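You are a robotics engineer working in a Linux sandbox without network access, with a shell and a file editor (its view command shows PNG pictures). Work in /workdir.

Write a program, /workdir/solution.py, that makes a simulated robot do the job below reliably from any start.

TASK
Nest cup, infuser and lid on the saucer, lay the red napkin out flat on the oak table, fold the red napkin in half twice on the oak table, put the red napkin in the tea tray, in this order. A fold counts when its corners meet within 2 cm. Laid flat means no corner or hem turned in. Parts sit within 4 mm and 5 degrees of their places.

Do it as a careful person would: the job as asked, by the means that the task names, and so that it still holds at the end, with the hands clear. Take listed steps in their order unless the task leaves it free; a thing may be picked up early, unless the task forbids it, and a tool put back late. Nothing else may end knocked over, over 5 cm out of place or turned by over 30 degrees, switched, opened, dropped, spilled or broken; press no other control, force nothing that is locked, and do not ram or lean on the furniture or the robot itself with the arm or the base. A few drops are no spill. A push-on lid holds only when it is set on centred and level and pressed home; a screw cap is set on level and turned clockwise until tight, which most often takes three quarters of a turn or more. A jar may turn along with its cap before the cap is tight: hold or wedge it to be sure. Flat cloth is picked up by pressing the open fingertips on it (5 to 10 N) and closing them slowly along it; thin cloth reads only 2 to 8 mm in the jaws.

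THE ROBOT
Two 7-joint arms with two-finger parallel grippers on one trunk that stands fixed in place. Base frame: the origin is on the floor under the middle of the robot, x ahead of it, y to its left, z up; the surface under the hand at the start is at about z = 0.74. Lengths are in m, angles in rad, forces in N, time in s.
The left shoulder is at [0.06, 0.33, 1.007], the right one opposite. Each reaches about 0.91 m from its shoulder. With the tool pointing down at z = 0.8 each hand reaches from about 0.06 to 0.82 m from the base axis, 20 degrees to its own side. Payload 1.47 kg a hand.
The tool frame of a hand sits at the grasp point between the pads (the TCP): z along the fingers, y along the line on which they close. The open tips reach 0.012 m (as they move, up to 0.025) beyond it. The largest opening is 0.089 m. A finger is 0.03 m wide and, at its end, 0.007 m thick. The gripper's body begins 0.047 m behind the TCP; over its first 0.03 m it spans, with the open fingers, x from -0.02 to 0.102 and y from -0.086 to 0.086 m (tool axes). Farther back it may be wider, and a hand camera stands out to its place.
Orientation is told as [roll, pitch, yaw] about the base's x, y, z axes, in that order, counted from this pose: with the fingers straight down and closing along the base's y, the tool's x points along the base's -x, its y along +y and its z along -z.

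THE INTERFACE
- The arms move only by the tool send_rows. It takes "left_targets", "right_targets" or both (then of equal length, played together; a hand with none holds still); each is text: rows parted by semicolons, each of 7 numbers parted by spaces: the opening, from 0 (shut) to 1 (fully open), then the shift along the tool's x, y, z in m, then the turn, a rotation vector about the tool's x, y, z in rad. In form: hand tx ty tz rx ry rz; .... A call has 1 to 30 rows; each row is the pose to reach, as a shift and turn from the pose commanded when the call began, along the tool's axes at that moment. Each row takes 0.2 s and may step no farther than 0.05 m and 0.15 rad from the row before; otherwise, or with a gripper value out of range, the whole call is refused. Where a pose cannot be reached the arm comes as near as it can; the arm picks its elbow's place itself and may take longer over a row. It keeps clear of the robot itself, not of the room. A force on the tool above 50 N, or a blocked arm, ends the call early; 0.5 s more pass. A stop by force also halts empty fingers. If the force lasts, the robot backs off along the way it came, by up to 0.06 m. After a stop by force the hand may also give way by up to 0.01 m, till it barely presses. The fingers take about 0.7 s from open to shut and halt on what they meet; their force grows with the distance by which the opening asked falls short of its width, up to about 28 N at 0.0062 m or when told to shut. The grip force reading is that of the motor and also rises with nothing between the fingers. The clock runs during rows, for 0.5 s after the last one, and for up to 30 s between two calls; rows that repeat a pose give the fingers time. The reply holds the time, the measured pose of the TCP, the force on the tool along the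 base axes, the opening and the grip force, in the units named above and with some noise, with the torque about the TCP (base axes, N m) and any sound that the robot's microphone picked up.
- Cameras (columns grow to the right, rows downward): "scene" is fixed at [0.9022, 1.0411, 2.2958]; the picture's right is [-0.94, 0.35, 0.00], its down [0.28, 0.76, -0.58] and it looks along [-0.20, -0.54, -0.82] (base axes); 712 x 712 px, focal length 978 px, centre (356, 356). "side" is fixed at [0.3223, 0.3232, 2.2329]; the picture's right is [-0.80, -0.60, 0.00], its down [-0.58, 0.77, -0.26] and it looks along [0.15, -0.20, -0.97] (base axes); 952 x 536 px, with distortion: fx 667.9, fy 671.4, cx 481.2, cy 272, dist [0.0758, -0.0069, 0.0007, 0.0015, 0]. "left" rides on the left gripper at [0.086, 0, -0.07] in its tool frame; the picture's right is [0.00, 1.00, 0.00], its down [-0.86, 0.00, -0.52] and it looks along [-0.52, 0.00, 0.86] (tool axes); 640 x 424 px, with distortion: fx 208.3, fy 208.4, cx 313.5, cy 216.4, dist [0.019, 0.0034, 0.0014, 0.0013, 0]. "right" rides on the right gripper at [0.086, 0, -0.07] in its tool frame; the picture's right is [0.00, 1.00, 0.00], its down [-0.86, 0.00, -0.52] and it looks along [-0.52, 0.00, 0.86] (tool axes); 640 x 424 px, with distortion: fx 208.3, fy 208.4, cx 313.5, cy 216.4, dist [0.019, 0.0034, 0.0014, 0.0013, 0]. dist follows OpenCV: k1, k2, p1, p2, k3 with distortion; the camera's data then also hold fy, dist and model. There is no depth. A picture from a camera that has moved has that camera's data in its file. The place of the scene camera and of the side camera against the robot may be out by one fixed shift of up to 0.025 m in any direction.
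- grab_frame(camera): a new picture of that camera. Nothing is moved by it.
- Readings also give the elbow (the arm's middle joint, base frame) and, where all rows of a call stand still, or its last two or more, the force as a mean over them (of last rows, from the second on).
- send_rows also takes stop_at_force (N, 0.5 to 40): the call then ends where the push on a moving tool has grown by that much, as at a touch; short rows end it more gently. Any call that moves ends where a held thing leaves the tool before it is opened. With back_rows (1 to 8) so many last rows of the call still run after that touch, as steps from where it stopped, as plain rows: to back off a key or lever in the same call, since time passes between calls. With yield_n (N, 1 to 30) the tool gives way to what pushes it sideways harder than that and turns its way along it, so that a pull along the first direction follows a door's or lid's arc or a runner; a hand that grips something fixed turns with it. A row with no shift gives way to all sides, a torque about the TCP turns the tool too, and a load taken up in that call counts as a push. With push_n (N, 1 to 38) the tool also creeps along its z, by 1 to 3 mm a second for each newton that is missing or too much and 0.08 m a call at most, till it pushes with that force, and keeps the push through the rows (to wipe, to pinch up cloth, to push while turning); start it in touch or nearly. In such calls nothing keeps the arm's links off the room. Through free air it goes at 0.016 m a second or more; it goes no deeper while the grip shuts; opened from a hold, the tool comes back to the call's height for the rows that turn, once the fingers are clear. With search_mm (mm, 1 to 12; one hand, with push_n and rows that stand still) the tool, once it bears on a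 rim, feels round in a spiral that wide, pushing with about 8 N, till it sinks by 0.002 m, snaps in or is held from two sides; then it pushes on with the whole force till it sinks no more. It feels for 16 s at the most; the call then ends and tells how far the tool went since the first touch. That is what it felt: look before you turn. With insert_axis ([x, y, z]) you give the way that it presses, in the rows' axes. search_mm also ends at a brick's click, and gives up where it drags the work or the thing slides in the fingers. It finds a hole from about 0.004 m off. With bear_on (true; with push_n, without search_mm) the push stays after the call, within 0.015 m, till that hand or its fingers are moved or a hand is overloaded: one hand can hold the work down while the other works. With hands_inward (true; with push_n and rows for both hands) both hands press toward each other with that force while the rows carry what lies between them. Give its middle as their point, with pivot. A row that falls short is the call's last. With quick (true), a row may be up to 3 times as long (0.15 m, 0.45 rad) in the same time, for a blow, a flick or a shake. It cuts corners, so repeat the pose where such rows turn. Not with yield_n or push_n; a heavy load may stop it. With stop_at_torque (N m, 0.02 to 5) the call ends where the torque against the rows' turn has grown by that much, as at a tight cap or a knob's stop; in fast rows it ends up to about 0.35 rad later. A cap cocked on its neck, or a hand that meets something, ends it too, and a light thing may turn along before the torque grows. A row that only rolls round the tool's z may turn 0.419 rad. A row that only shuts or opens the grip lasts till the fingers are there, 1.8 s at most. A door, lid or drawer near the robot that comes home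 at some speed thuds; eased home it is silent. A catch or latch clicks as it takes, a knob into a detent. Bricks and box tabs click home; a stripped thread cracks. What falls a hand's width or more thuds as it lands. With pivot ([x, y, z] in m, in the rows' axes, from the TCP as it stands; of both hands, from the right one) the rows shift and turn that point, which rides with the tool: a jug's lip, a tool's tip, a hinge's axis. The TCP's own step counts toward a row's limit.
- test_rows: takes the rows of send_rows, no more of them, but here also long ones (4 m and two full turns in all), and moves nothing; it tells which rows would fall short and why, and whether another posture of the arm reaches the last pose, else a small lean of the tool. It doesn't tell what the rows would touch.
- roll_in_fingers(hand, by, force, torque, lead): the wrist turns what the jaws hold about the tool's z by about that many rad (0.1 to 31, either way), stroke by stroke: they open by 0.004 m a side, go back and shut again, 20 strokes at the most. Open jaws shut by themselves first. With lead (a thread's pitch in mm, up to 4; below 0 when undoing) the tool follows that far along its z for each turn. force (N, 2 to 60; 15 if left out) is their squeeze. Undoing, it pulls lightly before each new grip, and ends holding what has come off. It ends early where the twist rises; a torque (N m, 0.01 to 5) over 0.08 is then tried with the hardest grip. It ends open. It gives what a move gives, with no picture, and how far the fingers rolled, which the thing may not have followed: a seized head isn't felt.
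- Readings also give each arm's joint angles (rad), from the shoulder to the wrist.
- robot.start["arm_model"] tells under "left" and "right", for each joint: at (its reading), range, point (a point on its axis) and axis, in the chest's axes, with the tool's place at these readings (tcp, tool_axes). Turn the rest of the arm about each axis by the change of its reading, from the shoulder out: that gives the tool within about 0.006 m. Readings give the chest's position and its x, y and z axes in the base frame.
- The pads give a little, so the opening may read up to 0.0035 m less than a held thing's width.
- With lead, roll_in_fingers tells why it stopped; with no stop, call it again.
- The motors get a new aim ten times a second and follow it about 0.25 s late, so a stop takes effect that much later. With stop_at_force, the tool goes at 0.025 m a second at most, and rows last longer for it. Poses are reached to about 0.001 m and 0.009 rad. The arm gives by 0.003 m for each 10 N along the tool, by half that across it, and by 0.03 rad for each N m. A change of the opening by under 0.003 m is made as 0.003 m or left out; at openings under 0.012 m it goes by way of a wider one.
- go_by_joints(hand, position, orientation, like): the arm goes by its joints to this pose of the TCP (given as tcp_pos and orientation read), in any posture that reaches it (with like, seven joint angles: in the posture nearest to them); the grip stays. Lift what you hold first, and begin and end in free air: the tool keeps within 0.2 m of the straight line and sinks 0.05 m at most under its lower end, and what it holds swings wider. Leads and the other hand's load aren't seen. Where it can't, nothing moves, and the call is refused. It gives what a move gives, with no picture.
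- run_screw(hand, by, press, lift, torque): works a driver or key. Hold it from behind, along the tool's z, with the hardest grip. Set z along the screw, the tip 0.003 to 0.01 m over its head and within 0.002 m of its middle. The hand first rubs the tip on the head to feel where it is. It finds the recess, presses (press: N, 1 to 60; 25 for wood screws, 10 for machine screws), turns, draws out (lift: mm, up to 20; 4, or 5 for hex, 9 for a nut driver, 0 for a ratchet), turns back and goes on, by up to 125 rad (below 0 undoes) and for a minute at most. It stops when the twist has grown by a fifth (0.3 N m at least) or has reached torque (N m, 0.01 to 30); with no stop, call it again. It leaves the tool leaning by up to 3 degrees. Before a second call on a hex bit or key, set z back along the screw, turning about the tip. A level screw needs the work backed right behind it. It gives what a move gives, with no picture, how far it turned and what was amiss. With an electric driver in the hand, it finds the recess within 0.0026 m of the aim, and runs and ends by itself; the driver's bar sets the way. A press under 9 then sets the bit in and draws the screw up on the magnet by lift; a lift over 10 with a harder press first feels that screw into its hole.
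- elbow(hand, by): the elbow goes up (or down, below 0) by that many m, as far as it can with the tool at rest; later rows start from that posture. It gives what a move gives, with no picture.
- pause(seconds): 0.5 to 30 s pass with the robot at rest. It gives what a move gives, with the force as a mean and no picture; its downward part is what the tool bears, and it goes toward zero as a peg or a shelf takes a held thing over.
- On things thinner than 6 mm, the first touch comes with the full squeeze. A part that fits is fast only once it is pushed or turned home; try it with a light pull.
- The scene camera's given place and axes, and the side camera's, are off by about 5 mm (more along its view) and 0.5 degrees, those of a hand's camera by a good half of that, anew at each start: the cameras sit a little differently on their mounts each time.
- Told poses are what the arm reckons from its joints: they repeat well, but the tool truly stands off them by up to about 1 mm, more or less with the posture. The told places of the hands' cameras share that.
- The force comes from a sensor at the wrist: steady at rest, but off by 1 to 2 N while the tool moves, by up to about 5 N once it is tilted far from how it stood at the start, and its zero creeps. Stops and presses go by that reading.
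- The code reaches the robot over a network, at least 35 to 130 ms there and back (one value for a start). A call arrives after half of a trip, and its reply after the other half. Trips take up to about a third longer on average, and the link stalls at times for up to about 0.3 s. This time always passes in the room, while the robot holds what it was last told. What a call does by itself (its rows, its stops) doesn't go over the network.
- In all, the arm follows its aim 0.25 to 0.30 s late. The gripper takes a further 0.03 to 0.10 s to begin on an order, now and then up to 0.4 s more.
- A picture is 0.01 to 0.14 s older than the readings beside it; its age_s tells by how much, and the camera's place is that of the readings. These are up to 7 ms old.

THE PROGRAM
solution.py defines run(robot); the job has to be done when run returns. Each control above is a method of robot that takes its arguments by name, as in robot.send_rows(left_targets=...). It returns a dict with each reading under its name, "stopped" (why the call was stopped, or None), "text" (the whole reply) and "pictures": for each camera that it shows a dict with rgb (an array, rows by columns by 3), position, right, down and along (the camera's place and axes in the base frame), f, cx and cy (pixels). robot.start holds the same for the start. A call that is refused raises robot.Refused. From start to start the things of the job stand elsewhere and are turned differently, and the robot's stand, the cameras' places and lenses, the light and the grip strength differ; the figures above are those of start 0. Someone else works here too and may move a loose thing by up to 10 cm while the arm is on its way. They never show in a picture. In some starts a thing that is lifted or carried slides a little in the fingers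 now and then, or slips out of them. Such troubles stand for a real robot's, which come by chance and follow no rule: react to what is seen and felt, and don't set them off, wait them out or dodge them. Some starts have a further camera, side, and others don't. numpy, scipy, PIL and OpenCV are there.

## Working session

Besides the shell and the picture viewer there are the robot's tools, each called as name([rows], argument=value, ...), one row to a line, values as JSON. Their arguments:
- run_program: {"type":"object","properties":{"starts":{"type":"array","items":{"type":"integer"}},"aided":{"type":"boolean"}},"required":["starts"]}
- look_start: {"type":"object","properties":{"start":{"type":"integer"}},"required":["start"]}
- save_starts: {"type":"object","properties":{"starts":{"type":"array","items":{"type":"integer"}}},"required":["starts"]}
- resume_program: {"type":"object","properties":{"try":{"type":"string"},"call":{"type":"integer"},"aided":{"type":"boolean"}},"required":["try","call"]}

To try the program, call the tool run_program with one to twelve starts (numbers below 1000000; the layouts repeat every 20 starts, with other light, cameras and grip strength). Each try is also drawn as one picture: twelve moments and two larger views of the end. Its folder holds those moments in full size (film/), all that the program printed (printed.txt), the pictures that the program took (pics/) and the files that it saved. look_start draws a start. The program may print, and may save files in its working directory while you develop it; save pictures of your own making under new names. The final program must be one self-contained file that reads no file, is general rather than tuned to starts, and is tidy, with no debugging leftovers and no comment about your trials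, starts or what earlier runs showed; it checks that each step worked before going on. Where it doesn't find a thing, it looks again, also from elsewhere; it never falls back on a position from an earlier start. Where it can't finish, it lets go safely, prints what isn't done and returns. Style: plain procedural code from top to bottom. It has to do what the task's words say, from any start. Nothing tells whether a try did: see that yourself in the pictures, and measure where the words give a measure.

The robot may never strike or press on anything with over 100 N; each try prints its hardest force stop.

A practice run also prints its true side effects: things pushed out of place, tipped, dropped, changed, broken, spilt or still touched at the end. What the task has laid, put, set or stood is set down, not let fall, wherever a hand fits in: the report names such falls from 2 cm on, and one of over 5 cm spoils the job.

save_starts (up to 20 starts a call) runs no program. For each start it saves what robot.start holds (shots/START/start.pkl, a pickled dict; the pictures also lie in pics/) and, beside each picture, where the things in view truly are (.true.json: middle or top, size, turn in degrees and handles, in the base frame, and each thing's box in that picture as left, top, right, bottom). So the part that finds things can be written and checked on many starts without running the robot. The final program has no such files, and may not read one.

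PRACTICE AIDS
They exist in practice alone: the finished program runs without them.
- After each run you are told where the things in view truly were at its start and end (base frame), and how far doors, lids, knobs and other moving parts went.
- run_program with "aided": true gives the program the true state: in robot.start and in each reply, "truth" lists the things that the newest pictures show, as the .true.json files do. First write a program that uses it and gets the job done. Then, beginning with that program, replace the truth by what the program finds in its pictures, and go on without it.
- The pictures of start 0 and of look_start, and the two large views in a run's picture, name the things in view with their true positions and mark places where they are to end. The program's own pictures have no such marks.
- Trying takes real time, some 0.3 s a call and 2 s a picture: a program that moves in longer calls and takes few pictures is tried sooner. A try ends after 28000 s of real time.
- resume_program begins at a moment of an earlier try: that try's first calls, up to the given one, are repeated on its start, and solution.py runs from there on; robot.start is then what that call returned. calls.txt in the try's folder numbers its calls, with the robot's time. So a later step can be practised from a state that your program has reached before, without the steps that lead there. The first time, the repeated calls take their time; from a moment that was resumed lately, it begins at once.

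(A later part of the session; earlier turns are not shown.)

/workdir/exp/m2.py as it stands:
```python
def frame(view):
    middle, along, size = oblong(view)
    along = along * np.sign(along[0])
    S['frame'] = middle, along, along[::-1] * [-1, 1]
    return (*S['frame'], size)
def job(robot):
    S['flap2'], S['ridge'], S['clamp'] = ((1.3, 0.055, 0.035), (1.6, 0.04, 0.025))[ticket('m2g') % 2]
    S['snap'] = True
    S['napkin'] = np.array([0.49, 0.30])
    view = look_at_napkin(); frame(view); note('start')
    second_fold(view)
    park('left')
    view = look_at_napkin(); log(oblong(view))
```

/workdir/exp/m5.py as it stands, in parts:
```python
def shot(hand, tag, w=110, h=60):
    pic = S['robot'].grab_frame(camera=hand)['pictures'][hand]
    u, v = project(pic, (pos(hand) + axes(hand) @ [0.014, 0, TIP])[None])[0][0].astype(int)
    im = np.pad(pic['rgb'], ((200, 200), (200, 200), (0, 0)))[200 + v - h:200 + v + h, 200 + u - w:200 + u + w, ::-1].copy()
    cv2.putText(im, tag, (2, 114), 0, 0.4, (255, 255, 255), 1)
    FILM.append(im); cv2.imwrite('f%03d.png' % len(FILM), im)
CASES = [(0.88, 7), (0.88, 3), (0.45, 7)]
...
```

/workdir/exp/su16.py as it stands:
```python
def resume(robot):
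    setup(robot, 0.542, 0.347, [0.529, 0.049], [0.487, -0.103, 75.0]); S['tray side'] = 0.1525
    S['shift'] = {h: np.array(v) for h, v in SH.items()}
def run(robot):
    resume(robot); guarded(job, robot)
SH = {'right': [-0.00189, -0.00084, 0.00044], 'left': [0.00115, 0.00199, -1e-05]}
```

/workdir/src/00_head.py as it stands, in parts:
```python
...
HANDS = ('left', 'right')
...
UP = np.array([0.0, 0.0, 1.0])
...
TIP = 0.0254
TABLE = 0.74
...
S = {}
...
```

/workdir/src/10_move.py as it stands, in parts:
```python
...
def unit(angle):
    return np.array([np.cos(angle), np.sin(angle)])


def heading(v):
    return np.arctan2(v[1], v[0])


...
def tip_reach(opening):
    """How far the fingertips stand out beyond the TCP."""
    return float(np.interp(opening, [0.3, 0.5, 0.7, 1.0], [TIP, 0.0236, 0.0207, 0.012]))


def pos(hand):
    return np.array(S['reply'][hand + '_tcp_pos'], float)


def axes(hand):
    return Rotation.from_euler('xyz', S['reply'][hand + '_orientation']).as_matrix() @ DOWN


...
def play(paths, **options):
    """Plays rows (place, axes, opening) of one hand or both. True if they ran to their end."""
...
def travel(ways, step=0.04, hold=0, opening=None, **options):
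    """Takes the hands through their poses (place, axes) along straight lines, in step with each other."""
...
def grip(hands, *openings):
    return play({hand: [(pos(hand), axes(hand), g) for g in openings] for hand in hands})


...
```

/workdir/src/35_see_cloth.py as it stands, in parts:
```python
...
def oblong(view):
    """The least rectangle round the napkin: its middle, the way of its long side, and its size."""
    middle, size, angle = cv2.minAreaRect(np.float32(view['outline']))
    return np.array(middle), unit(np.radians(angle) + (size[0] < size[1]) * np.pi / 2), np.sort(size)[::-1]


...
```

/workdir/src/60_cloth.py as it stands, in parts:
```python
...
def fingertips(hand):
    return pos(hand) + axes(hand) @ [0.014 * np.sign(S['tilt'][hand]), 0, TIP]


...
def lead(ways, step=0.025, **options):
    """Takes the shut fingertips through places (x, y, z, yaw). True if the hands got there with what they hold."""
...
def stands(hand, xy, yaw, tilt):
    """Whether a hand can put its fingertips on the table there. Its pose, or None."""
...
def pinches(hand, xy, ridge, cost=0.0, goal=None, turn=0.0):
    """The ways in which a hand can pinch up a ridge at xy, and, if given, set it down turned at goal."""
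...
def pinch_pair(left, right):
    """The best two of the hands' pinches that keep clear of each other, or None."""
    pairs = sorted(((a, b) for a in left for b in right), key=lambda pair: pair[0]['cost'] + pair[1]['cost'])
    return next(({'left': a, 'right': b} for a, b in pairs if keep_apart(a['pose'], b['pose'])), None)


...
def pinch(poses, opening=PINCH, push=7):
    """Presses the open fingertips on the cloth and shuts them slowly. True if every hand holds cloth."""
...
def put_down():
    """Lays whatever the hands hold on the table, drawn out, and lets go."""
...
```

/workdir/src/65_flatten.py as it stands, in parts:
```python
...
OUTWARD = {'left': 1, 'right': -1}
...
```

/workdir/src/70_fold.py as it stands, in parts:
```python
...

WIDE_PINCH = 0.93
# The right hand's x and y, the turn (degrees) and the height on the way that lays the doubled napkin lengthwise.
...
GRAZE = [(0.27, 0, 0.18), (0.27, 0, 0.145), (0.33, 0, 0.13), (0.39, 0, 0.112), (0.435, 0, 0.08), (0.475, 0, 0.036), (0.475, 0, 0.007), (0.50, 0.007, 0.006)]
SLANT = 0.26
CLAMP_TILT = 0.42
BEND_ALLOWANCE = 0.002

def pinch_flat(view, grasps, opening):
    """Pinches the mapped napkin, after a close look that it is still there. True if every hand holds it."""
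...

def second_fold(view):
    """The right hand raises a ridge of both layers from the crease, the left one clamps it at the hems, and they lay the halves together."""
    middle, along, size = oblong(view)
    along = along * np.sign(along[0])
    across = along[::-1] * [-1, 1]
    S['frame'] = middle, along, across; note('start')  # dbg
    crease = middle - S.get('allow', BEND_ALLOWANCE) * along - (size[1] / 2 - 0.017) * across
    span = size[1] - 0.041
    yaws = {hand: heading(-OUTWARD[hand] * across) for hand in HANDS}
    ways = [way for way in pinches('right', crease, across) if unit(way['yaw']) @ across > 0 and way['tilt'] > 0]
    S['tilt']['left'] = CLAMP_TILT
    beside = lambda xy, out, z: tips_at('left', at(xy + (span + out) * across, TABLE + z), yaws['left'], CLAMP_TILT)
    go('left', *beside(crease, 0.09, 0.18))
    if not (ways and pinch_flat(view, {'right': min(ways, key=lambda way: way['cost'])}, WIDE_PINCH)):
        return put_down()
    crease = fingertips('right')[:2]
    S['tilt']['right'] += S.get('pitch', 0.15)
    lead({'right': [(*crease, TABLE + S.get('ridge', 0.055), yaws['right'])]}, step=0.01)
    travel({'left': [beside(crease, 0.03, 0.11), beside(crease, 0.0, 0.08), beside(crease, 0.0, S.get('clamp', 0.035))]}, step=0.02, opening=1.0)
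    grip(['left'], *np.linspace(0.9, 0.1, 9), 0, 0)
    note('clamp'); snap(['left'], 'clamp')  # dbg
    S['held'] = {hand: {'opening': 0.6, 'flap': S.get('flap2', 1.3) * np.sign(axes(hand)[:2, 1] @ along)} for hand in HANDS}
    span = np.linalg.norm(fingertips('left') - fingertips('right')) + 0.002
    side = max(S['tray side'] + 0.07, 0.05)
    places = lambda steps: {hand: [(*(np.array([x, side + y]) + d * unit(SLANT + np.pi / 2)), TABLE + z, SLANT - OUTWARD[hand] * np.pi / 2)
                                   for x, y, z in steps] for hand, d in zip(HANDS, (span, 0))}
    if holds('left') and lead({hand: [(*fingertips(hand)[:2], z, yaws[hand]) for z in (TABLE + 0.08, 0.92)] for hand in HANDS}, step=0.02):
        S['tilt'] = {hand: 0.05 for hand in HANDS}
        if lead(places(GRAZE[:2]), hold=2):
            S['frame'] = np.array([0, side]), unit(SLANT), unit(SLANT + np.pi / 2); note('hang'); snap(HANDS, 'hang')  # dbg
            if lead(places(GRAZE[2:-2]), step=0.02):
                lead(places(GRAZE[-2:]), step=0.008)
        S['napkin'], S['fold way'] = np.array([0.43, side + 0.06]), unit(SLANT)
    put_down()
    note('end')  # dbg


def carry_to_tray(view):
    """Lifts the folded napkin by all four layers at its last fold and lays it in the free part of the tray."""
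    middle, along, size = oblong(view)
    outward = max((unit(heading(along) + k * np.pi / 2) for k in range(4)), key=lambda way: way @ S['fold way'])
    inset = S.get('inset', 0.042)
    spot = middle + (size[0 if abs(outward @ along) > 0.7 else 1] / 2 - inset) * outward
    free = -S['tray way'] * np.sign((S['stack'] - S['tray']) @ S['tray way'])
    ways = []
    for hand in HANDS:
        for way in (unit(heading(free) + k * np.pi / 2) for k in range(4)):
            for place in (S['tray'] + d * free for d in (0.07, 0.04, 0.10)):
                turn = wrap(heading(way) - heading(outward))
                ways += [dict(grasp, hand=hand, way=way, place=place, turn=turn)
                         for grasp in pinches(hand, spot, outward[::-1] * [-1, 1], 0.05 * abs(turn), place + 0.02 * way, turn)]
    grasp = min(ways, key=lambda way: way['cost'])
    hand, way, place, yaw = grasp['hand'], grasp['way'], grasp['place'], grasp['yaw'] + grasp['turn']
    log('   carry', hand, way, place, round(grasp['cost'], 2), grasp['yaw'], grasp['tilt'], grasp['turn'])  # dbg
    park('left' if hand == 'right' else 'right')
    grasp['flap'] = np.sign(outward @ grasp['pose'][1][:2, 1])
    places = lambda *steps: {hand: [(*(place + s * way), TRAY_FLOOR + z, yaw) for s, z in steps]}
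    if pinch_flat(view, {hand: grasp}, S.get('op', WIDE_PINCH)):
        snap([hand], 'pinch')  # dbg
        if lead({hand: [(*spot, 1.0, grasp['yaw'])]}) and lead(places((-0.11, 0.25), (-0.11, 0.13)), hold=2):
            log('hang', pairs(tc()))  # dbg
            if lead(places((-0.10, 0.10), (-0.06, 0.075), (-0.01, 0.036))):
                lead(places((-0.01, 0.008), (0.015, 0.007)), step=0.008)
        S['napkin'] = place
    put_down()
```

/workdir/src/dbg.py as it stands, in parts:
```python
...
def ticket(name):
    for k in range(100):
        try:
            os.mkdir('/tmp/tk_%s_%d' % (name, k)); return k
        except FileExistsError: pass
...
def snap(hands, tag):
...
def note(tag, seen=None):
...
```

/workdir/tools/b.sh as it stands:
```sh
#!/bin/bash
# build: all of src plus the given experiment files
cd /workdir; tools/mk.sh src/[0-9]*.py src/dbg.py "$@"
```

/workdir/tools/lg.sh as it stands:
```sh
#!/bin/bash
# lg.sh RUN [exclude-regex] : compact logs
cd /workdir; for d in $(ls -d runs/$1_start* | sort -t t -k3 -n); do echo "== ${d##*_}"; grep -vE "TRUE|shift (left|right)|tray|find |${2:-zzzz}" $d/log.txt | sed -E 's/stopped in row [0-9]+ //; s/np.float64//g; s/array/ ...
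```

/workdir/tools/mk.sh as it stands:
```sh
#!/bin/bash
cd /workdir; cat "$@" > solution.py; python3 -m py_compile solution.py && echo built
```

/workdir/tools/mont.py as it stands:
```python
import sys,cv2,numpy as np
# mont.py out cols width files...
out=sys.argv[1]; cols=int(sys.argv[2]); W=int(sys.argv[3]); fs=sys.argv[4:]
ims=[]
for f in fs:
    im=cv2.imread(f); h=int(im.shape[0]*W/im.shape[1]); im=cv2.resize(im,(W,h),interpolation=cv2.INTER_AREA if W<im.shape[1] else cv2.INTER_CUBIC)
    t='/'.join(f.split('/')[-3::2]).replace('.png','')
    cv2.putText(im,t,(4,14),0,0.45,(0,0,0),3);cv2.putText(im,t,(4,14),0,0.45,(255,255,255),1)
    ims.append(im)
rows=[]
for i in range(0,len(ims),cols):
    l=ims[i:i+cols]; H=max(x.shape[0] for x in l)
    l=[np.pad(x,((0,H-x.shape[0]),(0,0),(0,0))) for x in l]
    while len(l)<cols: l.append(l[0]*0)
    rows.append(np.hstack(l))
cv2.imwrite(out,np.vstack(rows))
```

resume_program(try="131_start16", call=132, aided=true)

```text
start 16: the program ran to its end; ended at 239 s after 18 calls; force stops 0; side effects: napkin is still touched; picture: runs/139_start16/film.png
truly, at the start (base frame, m): green cup middle [0.439, -0.069, 0.783], turned 75.0 degrees; steel infuser middle [0.545, -0.098, 0.777], turned 75.0 degrees; green lid middle [0.466, -0.18, 0.761], turned 75.0 degrees; red napkin middle [0.625, 0.385, 0.756], its own corners [[0.659, 0.438, 0.74], [0.722, 0.393, 0.747], [0.698, 0.253, 0.741], [0.494, 0.433, 0.741]], 34% lying open; oak table top [0.624, -0.085, 0.74], turned 90.0 degrees; tea tray top [0.487, -0.103, 0.746], turned -105.0 degrees; tea tray middle [0.487, -0.103, 0.751], turned -105.0 degrees; saucer middle [0.529, 0.049, 0.752], turned 75.0 degrees
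truly, at the end (base frame, m): green cup middle [0.439, -0.069, 0.783], turned 75.0 degrees; steel infuser middle [0.545, -0.098, 0.777], turned 75.0 degrees; green lid middle [0.466, -0.18, 0.761], turned 75.0 degrees; red napkin middle [0.493, 0.3, 0.768], its own corners [[0.571, 0.402, 0.741], [0.376, 0.352, 0.741], [0.378, 0.347, 0.749], [0.567, 0.402, 0.742]], 31% lying open; oak table top [0.624, -0.085, 0.74], turned 90.0 degrees; tea tray top [0.487, -0.103, 0.746], turned -105.0 degrees; saucer middle [0.529, 0.049, 0.752], turned 75.0 degrees; tea tray middle [0.487, -0.103, 0.751], turned -105.0 degrees
```

resume_program(try="131_start16", call=132, aided=true)

```text
start 16: the program ran to its end; ended at 243 s after 18 calls; force stops 0; side effects: napkin is still touched; picture: runs/140_start16/film.png
truly, at the start (base frame, m): green cup middle [0.439, -0.069, 0.783], turned 75.0 degrees; steel infuser middle [0.545, -0.098, 0.777], turned 75.0 degrees; green lid middle [0.466, -0.18, 0.761], turned 75.0 degrees; red napkin middle [0.625, 0.385, 0.756], its own corners [[0.659, 0.438, 0.74], [0.722, 0.393, 0.747], [0.698, 0.253, 0.741], [0.494, 0.433, 0.741]], 34% lying open; oak table top [0.624, -0.085, 0.74], turned 90.0 degrees; tea tray top [0.487, -0.103, 0.746], turned -105.0 degrees; tea tray middle [0.487, -0.103, 0.751], turned -105.0 degrees; saucer middle [0.529, 0.049, 0.752], turned 75.0 degrees
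truly, at the end (base frame, m): green cup middle [0.439, -0.069, 0.783], turned 75.0 degrees; steel infuser middle [0.545, -0.098, 0.777], turned 75.0 degrees; green lid middle [0.466, -0.18, 0.761], turned 75.0 degrees; red napkin middle [0.496, 0.3, 0.767], its own corners [[0.587, 0.397, 0.741], [0.375, 0.352, 0.741], [0.382, 0.351, 0.75], [0.572, 0.399, 0.742]], 32% lying open; oak table top [0.624, -0.085, 0.74], turned 90.0 degrees; tea tray top [0.487, -0.103, 0.746], turned -105.0 degrees; saucer middle [0.529, 0.049, 0.752], turned 75.0 degrees; tea tray middle [0.487, -0.103, 0.751], turned -105.0 degrees
```

resume_program(try="131_start16", call=132, aided=true)

```text
start 16: the program ran to its end; ended at 231 s after 18 calls; force stops 0; side effects: napkin is still touched; picture: runs/141_start16/film.png
truly, at the start (base frame, m): green cup middle [0.439, -0.069, 0.783], turned 75.0 degrees; steel infuser middle [0.545, -0.098, 0.777], turned 75.0 degrees; green lid middle [0.466, -0.18, 0.761], turned 75.0 degrees; red napkin middle [0.625, 0.385, 0.756], its own corners [[0.659, 0.438, 0.74], [0.722, 0.393, 0.747], [0.698, 0.253, 0.741], [0.494, 0.433, 0.741]], 34% lying open; oak table top [0.624, -0.085, 0.74], turned 90.0 degrees; tea tray top [0.487, -0.103, 0.746], turned -105.0 degrees; tea tray middle [0.487, -0.103, 0.751], turned -105.0 degrees; saucer middle [0.529, 0.049, 0.752], turned 75.0 degrees
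truly, at the end (base frame, m): green cup middle [0.439, -0.069, 0.783], turned 75.0 degrees; steel infuser middle [0.545, -0.098, 0.777], turned 75.0 degrees; green lid middle [0.466, -0.18, 0.761], turned 75.0 degrees; red napkin middle [0.495, 0.296, 0.758], its own corners [[0.592, 0.413, 0.741], [0.355, 0.339, 0.741], [0.358, 0.334, 0.75], [0.581, 0.409, 0.742]], 38% lying open; oak table top [0.624, -0.085, 0.74], turned 90.0 degrees; tea tray top [0.487, -0.103, 0.746], turned -105.0 degrees; saucer middle [0.529, 0.049, 0.752], turned 75.0 degrees; tea tray middle [0.487, -0.103, 0.751], turned -105.0 degrees
```

```bash
cd /workdir && for r in 139 140 141; do tools/lg.sh $r "start|shift|ridge" 170; done; python tools/mont.py view/m.png 4 280 runs/139_start16/f00*.png runs/14[01]_start16/f00*.png
```

```text
== start16
 226.7 45 pinched [0.0036, 0.0029]
 226.7 47 RES 0.88 7 a [-129 -128 132 135] s [83 77 80 79] z [ 1 10 1 1] max 264 tip [ 1 67] 0.0036 0.0029
 228.9 59 RES up a [-111 -112 110 114] s [82 77 84 83] z [1 9 2 1] max 226 tip [ 0 66] 0.0036 0.0029
 231.0 67 RES open a [-111 -111 107 110] s [82 77 83 82] z [1 9 1 1] max 222 tip [ 0 66] 0.0221 0.0029
 238.6 92 RES shut a [-101 -101 96 100] s [78 72 79 78] z [1 9 2 1] max 201 tip [ 0 66] 0.0036 0.0031
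== start16
 231.2 49 pinched [0.0029, 0.0031]
 231.2 50 RES 0.88 3 a [-133 -126 131 146] s [79 78 78 71] z [ 1 11 2 1] max 279 tip [ 0 66] 0.0029 0.0031
 232.9 59 RES up a [-114 -107 113 129] s [82 79 81 74] z [ 1 11 2 1] max 243 tip [ 0 66] 0.0029 0.0031
 235.0 68 RES open a [-112 -105 111 125] s [81 79 79 72] z [ 1 11 2 1] max 237 tip [ 0 67] 0.0221 0.0031
 242.7 98 RES shut a [-102 -96 100 114] s [78 75 75 69] z [ 1 10 2 1] max 217 tip [ 0 66] 0.0029 0.0031
== start16
 223.3 30 pinched [0.0023, 0.0021]
 223.3 31 RES 0.45 7 a [-150 -149 144 151] s [78 73 87 87] z [1 9 1 1] max 300 tip [ 0 65] 0.0023 0.0021
 225.6 44 RES up a [-133 -131 123 133] s [82 77 88 89] z [1 9 2 1] max 266 tip [ 0 65] 0.0023 0.0021
 228.1 56 RES open a [-128 -126 117 127] s [77 73 87 88] z [1 9 2 1] max 256 tip [-1 65] 0.0221 0.0021
 231.1 65 RES shut a [-125 -123 111 123] s [70 65 82 83] z [ 1 10 2 1] max 248 tip [-1 65] 0.0021 0.0021
```

View /workdir/view/m.png

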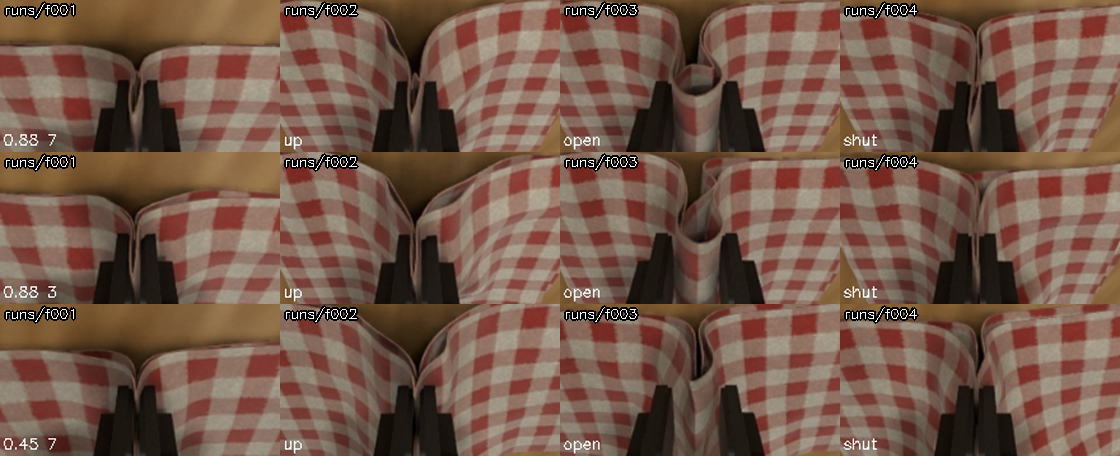

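```bash
cd /workdir && cp src/70_fold.py exp/ridge70_fold.py && python - <<'EOF'
s=open('src/70_fold.py').read()
a=s.index('def second_fold'); b=s.index('def carry_to_tray')
new='''def second_fold(view):
    """Lifts both layers of the strip by the middles of its crease and its hems, and lays the halves down together."""
    middle, along, size = oblong(view)
    along = along * np.sign(along[0])
    across = along[::-1] * [-1, 1]
    S['frame'] = middle, along, across; note('start')  # dbg
    span = size[1] - 0.036
    middle = middle - S.get('allow', BEND_ALLOWANCE) * along
    grasps = pinch_pair(*([way for way in pinches(hand, middle + OUTWARD[hand] * span / 2 * across, across)
                           if OUTWARD[hand] * unit(way['yaw']) @ across < 0 < way['tilt']] for hand in HANDS))
    side = max(S['tray side'] + 0.07, 0.05)
    places = lambda steps: {hand: [(*(np.array([x, side + y]) + d * unit(SLANT + np.pi / 2)), TABLE + z, SLANT - OUTWARD[hand] * np.pi / 2)
                                   for x, y, z in steps] for hand, d in zip(HANDS, (span + 0.001, 0))}
    if grasps and pinch_flat(view, grasps, WIDE_PINCH):
        note('pinch'); snap(['left'], 'pinch')  # dbg
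        S['held'] = {hand: {'opening': 0.6, 'flap': S.get('flap2', 1.3) * np.sign(axes(hand)[:2, 1] @ along)} for hand in HANDS}
        if lead({hand: [(*fingertips(hand)[:2], 0.92, grasp['yaw'])] for hand, grasp in grasps.items()}, step=0.02):
            S['tilt'] = {hand: 0.05 for hand in HANDS}
            if lead(places(GRAZE[:2]), hold=2):
                S['frame'] = np.array([0, side]), unit(SLANT), unit(SLANT + np.pi / 2); note('hang'); snap(HANDS, 'hang')  # dbg
                if lead(places(GRAZE[2:-2]), step=0.02):
                    lead(places(GRAZE[-2:]), step=0.008)
                    note('down')  # dbg
        S['napkin'], S['fold way'] = np.array([0.43, side + 0.06]), unit(SLANT)
    put_down()
    note('end')  # dbg


'''
s=s[:a]+new+s[b:]
s=s.replace("WIDE_PINCH = 0.93","WIDE_PINCH = 0.88").replace("CLAMP_TILT = 0.42\n","")
open('src/70_fold.py','w').write(s)
s=open('exp/m2.py').read()
a=s.index("    S['flap2']"); b=s.index("    S['snap']")
s=s[:a]+"""    S['flap2'], S['allow'] = ((1.3, 0.0), (1.0, 0.004))[ticket('m2h') % 2]
"""+s[b:]
open('exp/m2.py','w').write(s)
EOF
tools/b.sh exp/m2.py exp/su16.py
```

```text
built
```

resume_program(try="116_start16", call=122, aided=true)

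```text
start 16: the program ran to its end; ended at 262 s after 41 calls; force stops 0; side effects: none; picture: runs/142_start16/film.png
truly, at the start (base frame, m): green cup middle [0.439, -0.069, 0.783], turned 75.0 degrees; steel infuser middle [0.545, -0.098, 0.777], turned 75.0 degrees; green lid middle [0.466, -0.18, 0.761], turned 75.0 degrees; red napkin middle [0.625, 0.385, 0.756], its own corners [[0.659, 0.438, 0.74], [0.722, 0.393, 0.747], [0.698, 0.253, 0.741], [0.494, 0.433, 0.741]], 34% lying open; oak table top [0.624, -0.085, 0.74], turned 90.0 degrees; tea tray top [0.487, -0.103, 0.746], turned -105.0 degrees; tea tray middle [0.487, -0.103, 0.751], turned -105.0 degrees; saucer middle [0.529, 0.049, 0.752], turned 75.0 degrees
truly, at the end (base frame, m): green cup middle [0.439, -0.069, 0.783], turned 75.0 degrees; steel infuser middle [0.545, -0.098, 0.777], turned 75.0 degrees; green lid middle [0.466, -0.18, 0.761], turned 75.0 degrees; red napkin middle [0.457, 0.3, 0.748], its own corners [[0.386, 0.378, 0.743], [0.369, 0.361, 0.741], [0.368, 0.359, 0.748], [0.412, 0.391, 0.741]], 24% lying open; oak table top [0.624, -0.085, 0.74], turned 90.0 degrees; tea tray top [0.487, -0.103, 0.746], turned -105.0 degrees; tea tray middle [0.487, -0.103, 0.751], turned -105.0 degrees; saucer middle [0.529, 0.049, 0.752], turned 75.0 degrees
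```

resume_program(try="116_start16", call=122, aided=true)

```text
start 16: the program ran to its end; ended at 257 s after 41 calls; force stops 0; side effects: none; picture: runs/143_start16/film.png
truly, at the start (base frame, m): green cup middle [0.439, -0.069, 0.783], turned 75.0 degrees; steel infuser middle [0.545, -0.098, 0.777], turned 75.0 degrees; green lid middle [0.466, -0.18, 0.761], turned 75.0 degrees; red napkin middle [0.625, 0.385, 0.756], its own corners [[0.659, 0.438, 0.74], [0.722, 0.393, 0.747], [0.698, 0.253, 0.741], [0.494, 0.433, 0.741]], 34% lying open; oak table top [0.624, -0.085, 0.74], turned 90.0 degrees; tea tray top [0.487, -0.103, 0.746], turned -105.0 degrees; tea tray middle [0.487, -0.103, 0.751], turned -105.0 degrees; saucer middle [0.529, 0.049, 0.752], turned 75.0 degrees
truly, at the end (base frame, m): green cup middle [0.439, -0.069, 0.783], turned 75.0 degrees; steel infuser middle [0.545, -0.098, 0.777], turned 75.0 degrees; green lid middle [0.466, -0.18, 0.761], turned 75.0 degrees; red napkin middle [0.432, 0.278, 0.744], its own corners [[0.324, 0.312, 0.741], [0.322, 0.31, 0.741], [0.335, 0.33, 0.752], [0.344, 0.336, 0.741]], 27% lying open; oak table top [0.624, -0.085, 0.74], turned 90.0 degrees; tea tray top [0.487, -0.103, 0.746], turned -105.0 degrees; tea tray middle [0.487, -0.103, 0.751], turned -105.0 degrees; saucer middle [0.529, 0.049, 0.752], turned 75.0 degrees
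```

```bash
cd /workdir && tools/lg.sh 142 "start|ridge" 170; tools/lg.sh 143 "start|shift|ridge" 170; python tools/mont.py view/m.png 5 260 runs/142_start16/f00[1267]*.png runs/142_start16/v02.jpg runs/143_start16/f00[1267]*.png runs/143_start16/v02.jpg; tail -qn1 runs/14[23]_start16/calls.txt
```

```text
== start16
 211.0 9 shift [-0. -4.] likeness 0.98 overlap 0.99
 215.9 13 shift [-0. -1.] likeness 0.97 overlap 0.98
 230.8 75 pinched [0.0029, 0.0031]
 230.8 76 RES pinch a [-134 -127 130 144] s [78 74 78 72] z [ 1 12 2 1] max 278 tip [-1 63] 0.0029 0.0031
 237.2 107 RES hang a [271 258 287 283] s [82 81 92 94] z [12 18 38 26] max 37 tip [260 66] 0.0029 0.0031
 243.6 143 RES down a [388 387 437 409] s [38 36 56 51] z [1 9 1 3] max 54 tip [487 14] 0.0029 0.0031
 248.3 166 stop: ['right hand out of reach, approached as far as the arm can', 'row 13 row 13: the arm is stretched; short by 0.002 m and 0.0 rad'] {'left': [0.5001, 0.35
 251.2 179 RES end a [392 391 441 413] s [39 37 57 51] z [1 8 1 3] max 55 tip [518 17] 0.0608 0.0603
 261.5 189 [0.4502, 0.301 ], [-0.1104, 0.9939], [0.1892, 0.1555]
== start16
 225.0 49 pinched [0.0031, 0.0036]
 225.0 50 RES pinch a [-146 -138 127 140] s [73 73 80 75] z [1 9 2 1] max 286 tip [-6 65] 0.0031 0.0036
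 231.3 82 RES hang a [257 252 281 263] s [66 77 76 67] z [ 1 16 10 1] max 29 tip [261 66] 0.0029 0.0036
 237.9 115 RES down a [334 352 363 337] s [ 8 22 26 8] z [ 1 11 1 1] max 34 tip [485 14] 0.0031 0.0036
 243.0 137 stop: ['right hand out of reach, approached as far as the arm can', 'row 15 row 15: the arm is stretched; short by 0.001 m and 0.0 rad'] {'left': [0.4971, 0.35
 245.9 145 RES end a [334 351 362 336] s [ 2 18 21 3] z [ 1 12 1 1] max 34 tip [514 14] 0.0603 0.0601
 256.2 153 [0.431 , 0.2788], [0.9439, 0.3304], [0.1862, 0.1732]
163 261.9 s grab_frame
163 256.6 s grab_frame
```

View /workdir/view/m.png

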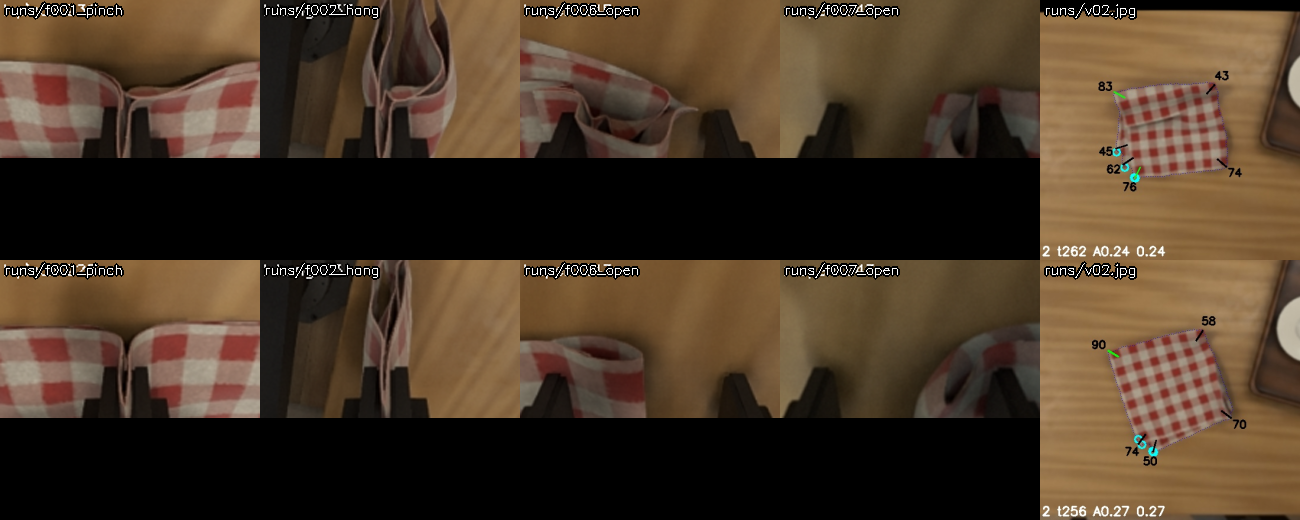

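```bash
cd /workdir && python - <<'EOF'
s=open('exp/m5.py').read()
a=s.index('CASES')
s=s[:a]+'''CASES = [(0.063, 0.2, 11), (0.071, 0.2, 7), (0.076, 0.2, 7), (0.067, 0.15, 7), (0.071, 0.2, 11), (0.069, 0.06, 9)]
def job(robot):
    s, tilt, push = CASES[ticket('m5b')]; op = 0.88
    middle, along, across = S['frame'] = np.array([0.4933, 0.3019]), np.array([0.969, 0.2471]), np.array([-0.2471, 0.969])
    note('start')
    spots = {'right': middle - 0.068 * across + [0, -0.001], 'left': middle + s * across}
    yaws = {h: heading(-OUTWARD[h] * across) for h in HANDS}; S['tilt'] = {'right': 0.2, 'left': tilt}
    poses = {h: stands(h, spots[h], yaws[h], S['tilt'][h]) for h in HANDS}
    travel({'left': [(poses['left'][0] + 0.08 * UP, poses['left'][1])]}, opening=op)
    pinch(poses, op, push)
    tag = '%.3f %.2f %.0f ' % (s, tilt, push)
    note(tag); shot('left', tag)
'''
open('exp/m5.py','w').write(s)
EOF
tools/b.sh exp/m5.py exp/su16.py
```

```text
built
```

resume_program(try="131_start16", call=132, aided=true)

```text
start 16: the program ran to its end; ended at 233 s after 8 calls; force stops 0; side effects: napkin is still touched; picture: runs/144_start16/film.png
truly, at the start (base frame, m): green cup middle [0.439, -0.069, 0.783], turned 75.0 degrees; steel infuser middle [0.545, -0.098, 0.777], turned 75.0 degrees; green lid middle [0.466, -0.18, 0.761], turned 75.0 degrees; red napkin middle [0.625, 0.385, 0.756], its own corners [[0.659, 0.438, 0.74], [0.722, 0.393, 0.747], [0.698, 0.253, 0.741], [0.494, 0.433, 0.741]], 34% lying open; oak table top [0.624, -0.085, 0.74], turned 90.0 degrees; tea tray top [0.487, -0.103, 0.746], turned -105.0 degrees; tea tray middle [0.487, -0.103, 0.751], turned -105.0 degrees; saucer middle [0.529, 0.049, 0.752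], turned 75.0 degrees
truly, at the end (base frame, m): green cup middle [0.439, -0.069, 0.783], turned 75.0 degrees; steel infuser middle [0.545, -0.098, 0.777], turned 75.0 degrees; green lid middle [0.466, -0.18, 0.761], turned 75.0 degrees; red napkin middle [0.493, 0.302, 0.746], its own corners [[0.622, 0.398, 0.741], [0.347, 0.349, 0.741], [0.349, 0.345, 0.749], [0.601, 0.405, 0.742]], 40% lying open; oak table top [0.624, -0.085, 0.74], turned 90.0 degrees; tea tray top [0.487, -0.103, 0.746], turned -105.0 degrees; saucer middle [0.529, 0.049, 0.752], turned 75.0 degrees; tea tray middle [0.487, -0.103, 0.751], turned -105.0 degrees
```

resume_program(try="131_start16", call=132, aided=true)

```text
start 16: the program ran to its end; ended at 230 s after 8 calls; force stops 0; side effects: napkin is still touched; picture: runs/145_start16/film.png
truly, at the start (base frame, m): green cup middle [0.439, -0.069, 0.783], turned 75.0 degrees; steel infuser middle [0.545, -0.098, 0.777], turned 75.0 degrees; green lid middle [0.466, -0.18, 0.761], turned 75.0 degrees; red napkin middle [0.625, 0.385, 0.756], its own corners [[0.659, 0.438, 0.74], [0.722, 0.393, 0.747], [0.698, 0.253, 0.741], [0.494, 0.433, 0.741]], 34% lying open; oak table top [0.624, -0.085, 0.74], turned 90.0 degrees; tea tray top [0.487, -0.103, 0.746], turned -105.0 degrees; tea tray middle [0.487, -0.103, 0.751], turned -105.0 degrees; saucer middle [0.529, 0.049, 0.752], turned 75.0 degrees
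truly, at the end (base frame, m): green cup middle [0.439, -0.069, 0.783], turned 75.0 degrees; steel infuser middle [0.545, -0.098, 0.777], turned 75.0 degrees; green lid middle [0.466, -0.18, 0.761], turned 75.0 degrees; red napkin middle [0.494, 0.302, 0.745], its own corners [[0.613, 0.41, 0.741], [0.342, 0.343, 0.741], [0.344, 0.339, 0.75], [0.605, 0.412, 0.742]], 42% lying open; oak table top [0.624, -0.085, 0.74], turned 90.0 degrees; tea tray top [0.487, -0.103, 0.746], turned -105.0 degrees; saucer middle [0.529, 0.049, 0.752], turned 75.0 degrees; tea tray middle [0.487, -0.103, 0.751], turned -105.0 degrees
```

resume_program(try="131_start16", call=132, aided=true)

```text
start 16: the program ran to its end; ended at 230 s after 8 calls; force stops 0; side effects: napkin is still touched; picture: runs/146_start16/film.png
truly, at the start (base frame, m): green cup middle [0.439, -0.069, 0.783], turned 75.0 degrees; steel infuser middle [0.545, -0.098, 0.777], turned 75.0 degrees; green lid middle [0.466, -0.18, 0.761], turned 75.0 degrees; red napkin middle [0.625, 0.385, 0.756], its own corners [[0.659, 0.438, 0.74], [0.722, 0.393, 0.747], [0.698, 0.253, 0.741], [0.494, 0.433, 0.741]], 34% lying open; oak table top [0.624, -0.085, 0.74], turned 90.0 degrees; tea tray top [0.487, -0.103, 0.746], turned -105.0 degrees; tea tray middle [0.487, -0.103, 0.751], turned -105.0 degrees; saucer middle [0.529, 0.049, 0.752], turned 75.0 degrees
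truly, at the end (base frame, m): green cup middle [0.439, -0.069, 0.783], turned 75.0 degrees; steel infuser middle [0.545, -0.098, 0.777], turned 75.0 degrees; green lid middle [0.466, -0.18, 0.761], turned 75.0 degrees; red napkin middle [0.494, 0.303, 0.746], its own corners [[0.608, 0.413, 0.741], [0.345, 0.348, 0.741], [0.347, 0.343, 0.749], [0.598, 0.414, 0.742]], 41% lying open; oak table top [0.624, -0.085, 0.74], turned 90.0 degrees; tea tray top [0.487, -0.103, 0.746], turned -105.0 degrees; saucer middle [0.529, 0.049, 0.752], turned 75.0 degrees; tea tray middle [0.487, -0.103, 0.751], turned -105.0 degrees
```

resume_program(try="131_start16", call=132, aided=true)

```text
start 16: the program ran to its end; ended at 227 s after 8 calls; force stops 0; side effects: napkin is still touched; picture: runs/147_start16/film.png
truly, at the start (base frame, m): green cup middle [0.439, -0.069, 0.783], turned 75.0 degrees; steel infuser middle [0.545, -0.098, 0.777], turned 75.0 degrees; green lid middle [0.466, -0.18, 0.761], turned 75.0 degrees; red napkin middle [0.625, 0.385, 0.756], its own corners [[0.659, 0.438, 0.74], [0.722, 0.393, 0.747], [0.698, 0.253, 0.741], [0.494, 0.433, 0.741]], 34% lying open; oak table top [0.624, -0.085, 0.74], turned 90.0 degrees; tea tray top [0.487, -0.103, 0.746], turned -105.0 degrees; tea tray middle [0.487, -0.103, 0.751], turned -105.0 degrees; saucer middle [0.529, 0.049, 0.752], turned 75.0 degrees
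truly, at the end (base frame, m): green cup middle [0.439, -0.069, 0.783], turned 75.0 degrees; steel infuser middle [0.545, -0.098, 0.777], turned 75.0 degrees; green lid middle [0.466, -0.18, 0.761], turned 75.0 degrees; red napkin middle [0.494, 0.303, 0.745], its own corners [[0.609, 0.41, 0.741], [0.345, 0.346, 0.741], [0.348, 0.343, 0.749], [0.601, 0.411, 0.741]], 41% lying open; oak table top [0.624, -0.085, 0.74], turned 90.0 degrees; tea tray top [0.487, -0.103, 0.746], turned -105.0 degrees; saucer middle [0.529, 0.049, 0.752], turned 75.0 degrees; tea tray middle [0.487, -0.103, 0.751], turned -105.0 degrees
```

resume_program(try="131_start16", call=132, aided=true)

```text
start 16: the program ran to its end; ended at 230 s after 8 calls; force stops 0; side effects: napkin is still touched; picture: runs/148_start16/film.png
truly, at the start (base frame, m): green cup middle [0.439, -0.069, 0.783], turned 75.0 degrees; steel infuser middle [0.545, -0.098, 0.777], turned 75.0 degrees; green lid middle [0.466, -0.18, 0.761], turned 75.0 degrees; red napkin middle [0.625, 0.385, 0.756], its own corners [[0.659, 0.438, 0.74], [0.722, 0.393, 0.747], [0.698, 0.253, 0.741], [0.494, 0.433, 0.741]], 34% lying open; oak table top [0.624, -0.085, 0.74], turned 90.0 degrees; tea tray top [0.487, -0.103, 0.746], turned -105.0 degrees; tea tray middle [0.487, -0.103, 0.751], turned -105.0 degrees; saucer middle [0.529, 0.049, 0.752], turned 75.0 degrees
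truly, at the end (base frame, m): green cup middle [0.439, -0.069, 0.783], turned 75.0 degrees; steel infuser middle [0.545, -0.098, 0.777], turned 75.0 degrees; green lid middle [0.466, -0.18, 0.761], turned 75.0 degrees; red napkin middle [0.494, 0.296, 0.745], its own corners [[0.631, 0.385, 0.741], [0.342, 0.344, 0.741], [0.344, 0.339, 0.75], [0.614, 0.393, 0.742]], 41% lying open; oak table top [0.624, -0.085, 0.74], turned 90.0 degrees; tea tray top [0.487, -0.103, 0.746], turned -105.0 degrees; saucer middle [0.529, 0.049, 0.752], turned 75.0 degrees; tea tray middle [0.487, -0.103, 0.751], turned -105.0 degrees
```

resume_program(try="131_start16", call=132, aided=true)

```text
start 16: the program ran to its end; ended at 229 s after 8 calls; force stops 0; side effects: napkin is still touched; picture: runs/149_start16/film.png
truly, at the start (base frame, m): green cup middle [0.439, -0.069, 0.783], turned 75.0 degrees; steel infuser middle [0.545, -0.098, 0.777], turned 75.0 degrees; green lid middle [0.466, -0.18, 0.761], turned 75.0 degrees; red napkin middle [0.625, 0.385, 0.756], its own corners [[0.659, 0.438, 0.74], [0.722, 0.393, 0.747], [0.698, 0.253, 0.741], [0.494, 0.433, 0.741]], 34% lying open; oak table top [0.624, -0.085, 0.74], turned 90.0 degrees; tea tray top [0.487, -0.103, 0.746], turned -105.0 degrees; tea tray middle [0.487, -0.103, 0.751], turned -105.0 degrees; saucer middle [0.529, 0.049, 0.752], turned 75.0 degrees
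truly, at the end (base frame, m): green cup middle [0.439, -0.069, 0.783], turned 75.0 degrees; steel infuser middle [0.545, -0.098, 0.777], turned 75.0 degrees; green lid middle [0.466, -0.18, 0.761], turned 75.0 degrees; red napkin middle [0.494, 0.298, 0.746], its own corners [[0.619, 0.392, 0.741], [0.347, 0.35, 0.741], [0.35, 0.346, 0.75], [0.607, 0.396, 0.742]], 40% lying open; oak table top [0.624, -0.085, 0.74], turned 90.0 degrees; tea tray top [0.487, -0.103, 0.746], turned -105.0 degrees; saucer middle [0.529, 0.049, 0.752], turned 75.0 degrees; tea tray middle [0.487, -0.103, 0.751], turned -105.0 degrees
```

```bash
cd /workdir && for r in 144 145 146 147 148 149; do tools/lg.sh $r "start|shift|pinched" 170 | tail -n +2; done; python tools/mont.py view/m.png 6 220 runs/14[4-9]_start16/f00*.png
```

```text
 232.8 71 RES 0.063 0.20 11 a [-130 -129 130 148] s [82 77 73 61] z [1 9 2 1] max 279 tip [ 0 62] 0.0031 0.0029
 229.2 55 RES 0.071 0.20 7 a [-136 -136 135 143] s [77 73 79 75] z [ 1 10 2 1] max 279 tip [ 0 71] 0.0117 0.0031
 229.4 50 RES 0.076 0.20 7 a [-132 -132 129 139] s [81 76 83 79] z [1 9 2 1] max 271 tip [ 0 76] 0.0031 0.0031
 227.0 42 RES 0.067 0.15 7 a [-133 -131 131 139] s [79 76 79 76] z [1 9 1 1] max 272 tip [ 0 67] 0.0031 0.0029
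 229.8 58 RES 0.071 0.20 11 a [-136 -136 139 154] s [78 73 58 46] z [ 1 10 2 1] max 292 tip [ 0 71] 0.0127 0.0029
 228.6 53 RES 0.069 0.06 9 a [-130 -128 133 144] s [83 78 63 56] z [ 1 10 2 1] max 275 tip [-1 68] 0.0029 0.0029
```

View /workdir/view/m.png

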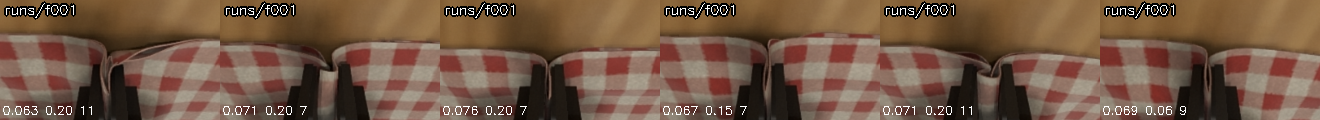

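```bash
cd /workdir && python - <<'EOF'
import cv2, numpy as np, glob
ims=[]
for r in (139,140,143,144,145,146,147,149):
    f=sorted(glob.glob('runs/%d_start16/f001*.png'%r))[0]; im=cv2.imread(f); h,w=im.shape[:2]
    cy=60 if h==120 else 70
    c=im[cy-32:cy+40, w//2-22:w//2+22]
    c=cv2.resize(c,None,fx=4,fy=4,interpolation=cv2.INTER_CUBIC); c=np.uint8(255*(c/255.)**0.7)
    cv2.putText(c,str(r),(2,14),0,0.5,(255,255,255),1); ims.append(c)
cv2.imwrite('view/m.png',np.hstack(ims))
EOF
```

```text
(no output)
```

View /workdir/view/m.png

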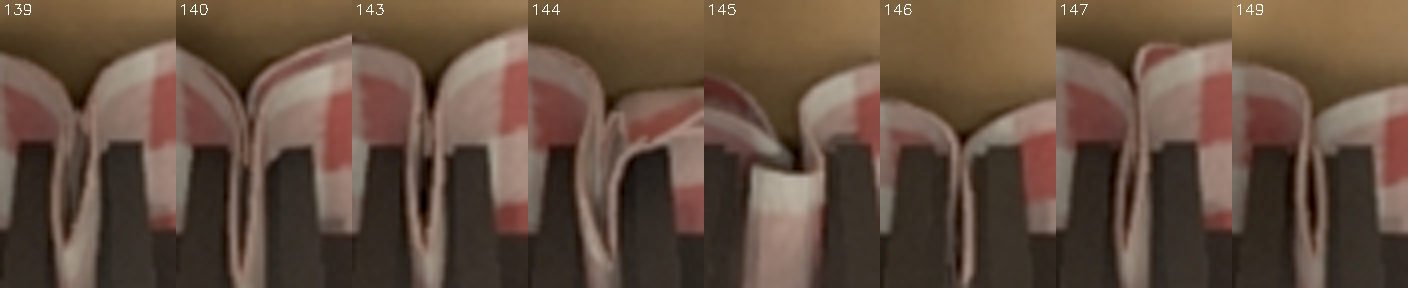

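```bash
cd /workdir && python - <<'EOF'
s=open('exp/m5.py').read()
a=s.index('CASES')
s=s[:a]+'''CASES = [('stagger', 0.0), ('after', 0.0), ('funnel', 0.0), ('stagger', -0.003), ('after', -0.003), ('funnel', -0.003)]
def press(poses, opening, push=7):
    rise = (tip_reach(opening) - TIP + 0.003) * UP
    travel({hand: [(p + rise + 0.03 * UP, R), (p + rise, R)] for hand, (p, R) in poses.items()}, step=0.02, opening=opening)
    play({hand: [(pos(hand), axes(hand), opening)] * 5 for hand in poses}, push_n=push)
def job(robot):
    kind, off = CASES[ticket('m5c')]; op = 0.88; push = 7
    middle, along, across = S['frame'] = np.array([0.4933, 0.3019]), np.array([0.969, 0.2471]), np.array([-0.2471, 0.969])
    note('start')
    spots = {'right': middle - 0.068 * across + [0, -0.001] + off * along, 'left': middle + 0.066 * across + off * along}
    yaws = {h: heading(-OUTWARD[h] * across) for h in HANDS}; S['tilt'] = {'right': 0.2, 'left': 0.2}
    poses = {h: stands(h, spots[h], yaws[h], S['tilt'][h]) for h in HANDS}
    travel({'left': [(poses['left'][0] + 0.08 * UP, poses['left'][1])]}, opening=op)
    tag = '%s %.0f ' % (kind, off * 1000)
    still = lambda h, gs: [(pos(h), axes(h), g) for g in gs]
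    if kind == 'stagger':
        press({'right': poses['right']}, op)
        play({'right': still('right', np.linspace(op, 0.6, 6)[1:])}, push_n=push)
        note('pre'); shot('left', 'pre')
        press({'left': poses['left']}, 0.78)
        play({h: still(h, list(np.linspace(g, 0.1, 12)) + [0, 0]) for h, g in (('left', 0.78), ('right', 0.6))}, push_n=push)
        travel({hand: [(pos(hand) + 0.012 * UP, axes(hand))] for hand in poses}, step=0.006)
    elif kind == 'after':
        pinch({'right': poses['right']}, op)
        note('pre'); shot('left', 'pre')
        pinch({'left': poses['left']}, 0.7)
    else:
        pinch({'right': poses['right']}, op)
        note('pre'); shot('left', 'pre')
        travel({'left': [(poses['left'][0] - 0.004 * UP, poses['left'][1])]}, step=0.02)
        rows = {h: [] for h in HANDS}
        for f in np.linspace(0, 1, 15)[1:]:
            g = op + (0.12 - op) * min(1, 1.25 * f)
            rows['left'].append((poses['left'][0] + (tip_reach(g) - TIP + 0.004 + 0.025 * f ** 2) * UP, poses['left'][1], g))
            rows['right'].append((pos('right') + 0.045 * f * UP, axes('right'), 0.0))
        play(rows)
        grip(['left'], 0, 0)
    note(tag); shot('left', tag)
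    lead({h: [(*spots[h], TABLE + 0.09, yaws[h])] for h in HANDS}, step=0.015)
    note('up'); shot('left', 'up')
'''
open('exp/m5.py','w').write(s)
EOF
tools/b.sh exp/m5.py exp/su16.py
```

```text
built
```

resume_program(try="131_start16", call=132, aided=true)

```text
start 16: the program ran to its end; ended at 236 s after 16 calls; force stops 0; side effects: napkin is still touched; picture: runs/150_start16/film.png
truly, at the start (base frame, m): green cup middle [0.439, -0.069, 0.783], turned 75.0 degrees; steel infuser middle [0.545, -0.098, 0.777], turned 75.0 degrees; green lid middle [0.466, -0.18, 0.761], turned 75.0 degrees; red napkin middle [0.625, 0.385, 0.756], its own corners [[0.659, 0.438, 0.74], [0.722, 0.393, 0.747], [0.698, 0.253, 0.741], [0.494, 0.433, 0.741]], 34% lying open; oak table top [0.624, -0.085, 0.74], turned 90.0 degrees; tea tray top [0.487, -0.103, 0.746], turned -105.0 degrees; tea tray middle [0.487, -0.103, 0.751], turned -105.0 degrees; saucer middle [0.529, 0.049, 0.752], turned 75.0 degrees
truly, at the end (base frame, m): green cup middle [0.439, -0.069, 0.783], turned 75.0 degrees; steel infuser middle [0.545, -0.098, 0.777], turned 75.0 degrees; green lid middle [0.466, -0.18, 0.761], turned 75.0 degrees; red napkin middle [0.494, 0.305, 0.786], its own corners [[0.547, 0.404, 0.741], [0.399, 0.361, 0.741], [0.4, 0.356, 0.749], [0.538, 0.405, 0.741]], 25% lying open; oak table top [0.624, -0.085, 0.74], turned 90.0 degrees; tea tray top [0.487, -0.103, 0.746], turned -105.0 degrees; saucer middle [0.529, 0.049, 0.752], turned 75.0 degrees; tea tray middle [0.487, -0.103, 0.751], turned -105.0 degrees
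```

resume_program(try="131_start16", call=132, aided=true)

```text
start 16: the program ran to its end; ended at 242 s after 17 calls; force stops 0; side effects: napkin is still touched; picture: runs/151_start16/film.png
truly, at the start (base frame, m): green cup middle [0.439, -0.069, 0.783], turned 75.0 degrees; steel infuser middle [0.545, -0.098, 0.777], turned 75.0 degrees; green lid middle [0.466, -0.18, 0.761], turned 75.0 degrees; red napkin middle [0.625, 0.385, 0.756], its own corners [[0.659, 0.438, 0.74], [0.722, 0.393, 0.747], [0.698, 0.253, 0.741], [0.494, 0.433, 0.741]], 34% lying open; oak table top [0.624, -0.085, 0.74], turned 90.0 degrees; tea tray top [0.487, -0.103, 0.746], turned -105.0 degrees; tea tray middle [0.487, -0.103, 0.751], turned -105.0 degrees; saucer middle [0.529, 0.049, 0.752], turned 75.0 degrees
truly, at the end (base frame, m): green cup middle [0.439, -0.069, 0.783], turned 75.0 degrees; steel infuser middle [0.545, -0.098, 0.777], turned 75.0 degrees; green lid middle [0.466, -0.18, 0.761], turned 75.0 degrees; red napkin middle [0.497, 0.302, 0.786], its own corners [[0.581, 0.388, 0.741], [0.401, 0.364, 0.741], [0.403, 0.361, 0.748], [0.555, 0.393, 0.742]], 26% lying open; oak table top [0.624, -0.085, 0.74], turned 90.0 degrees; tea tray top [0.487, -0.103, 0.746], turned -105.0 degrees; saucer middle [0.529, 0.049, 0.752], turned 75.0 degrees; tea tray middle [0.487, -0.103, 0.751], turned -105.0 degrees
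```

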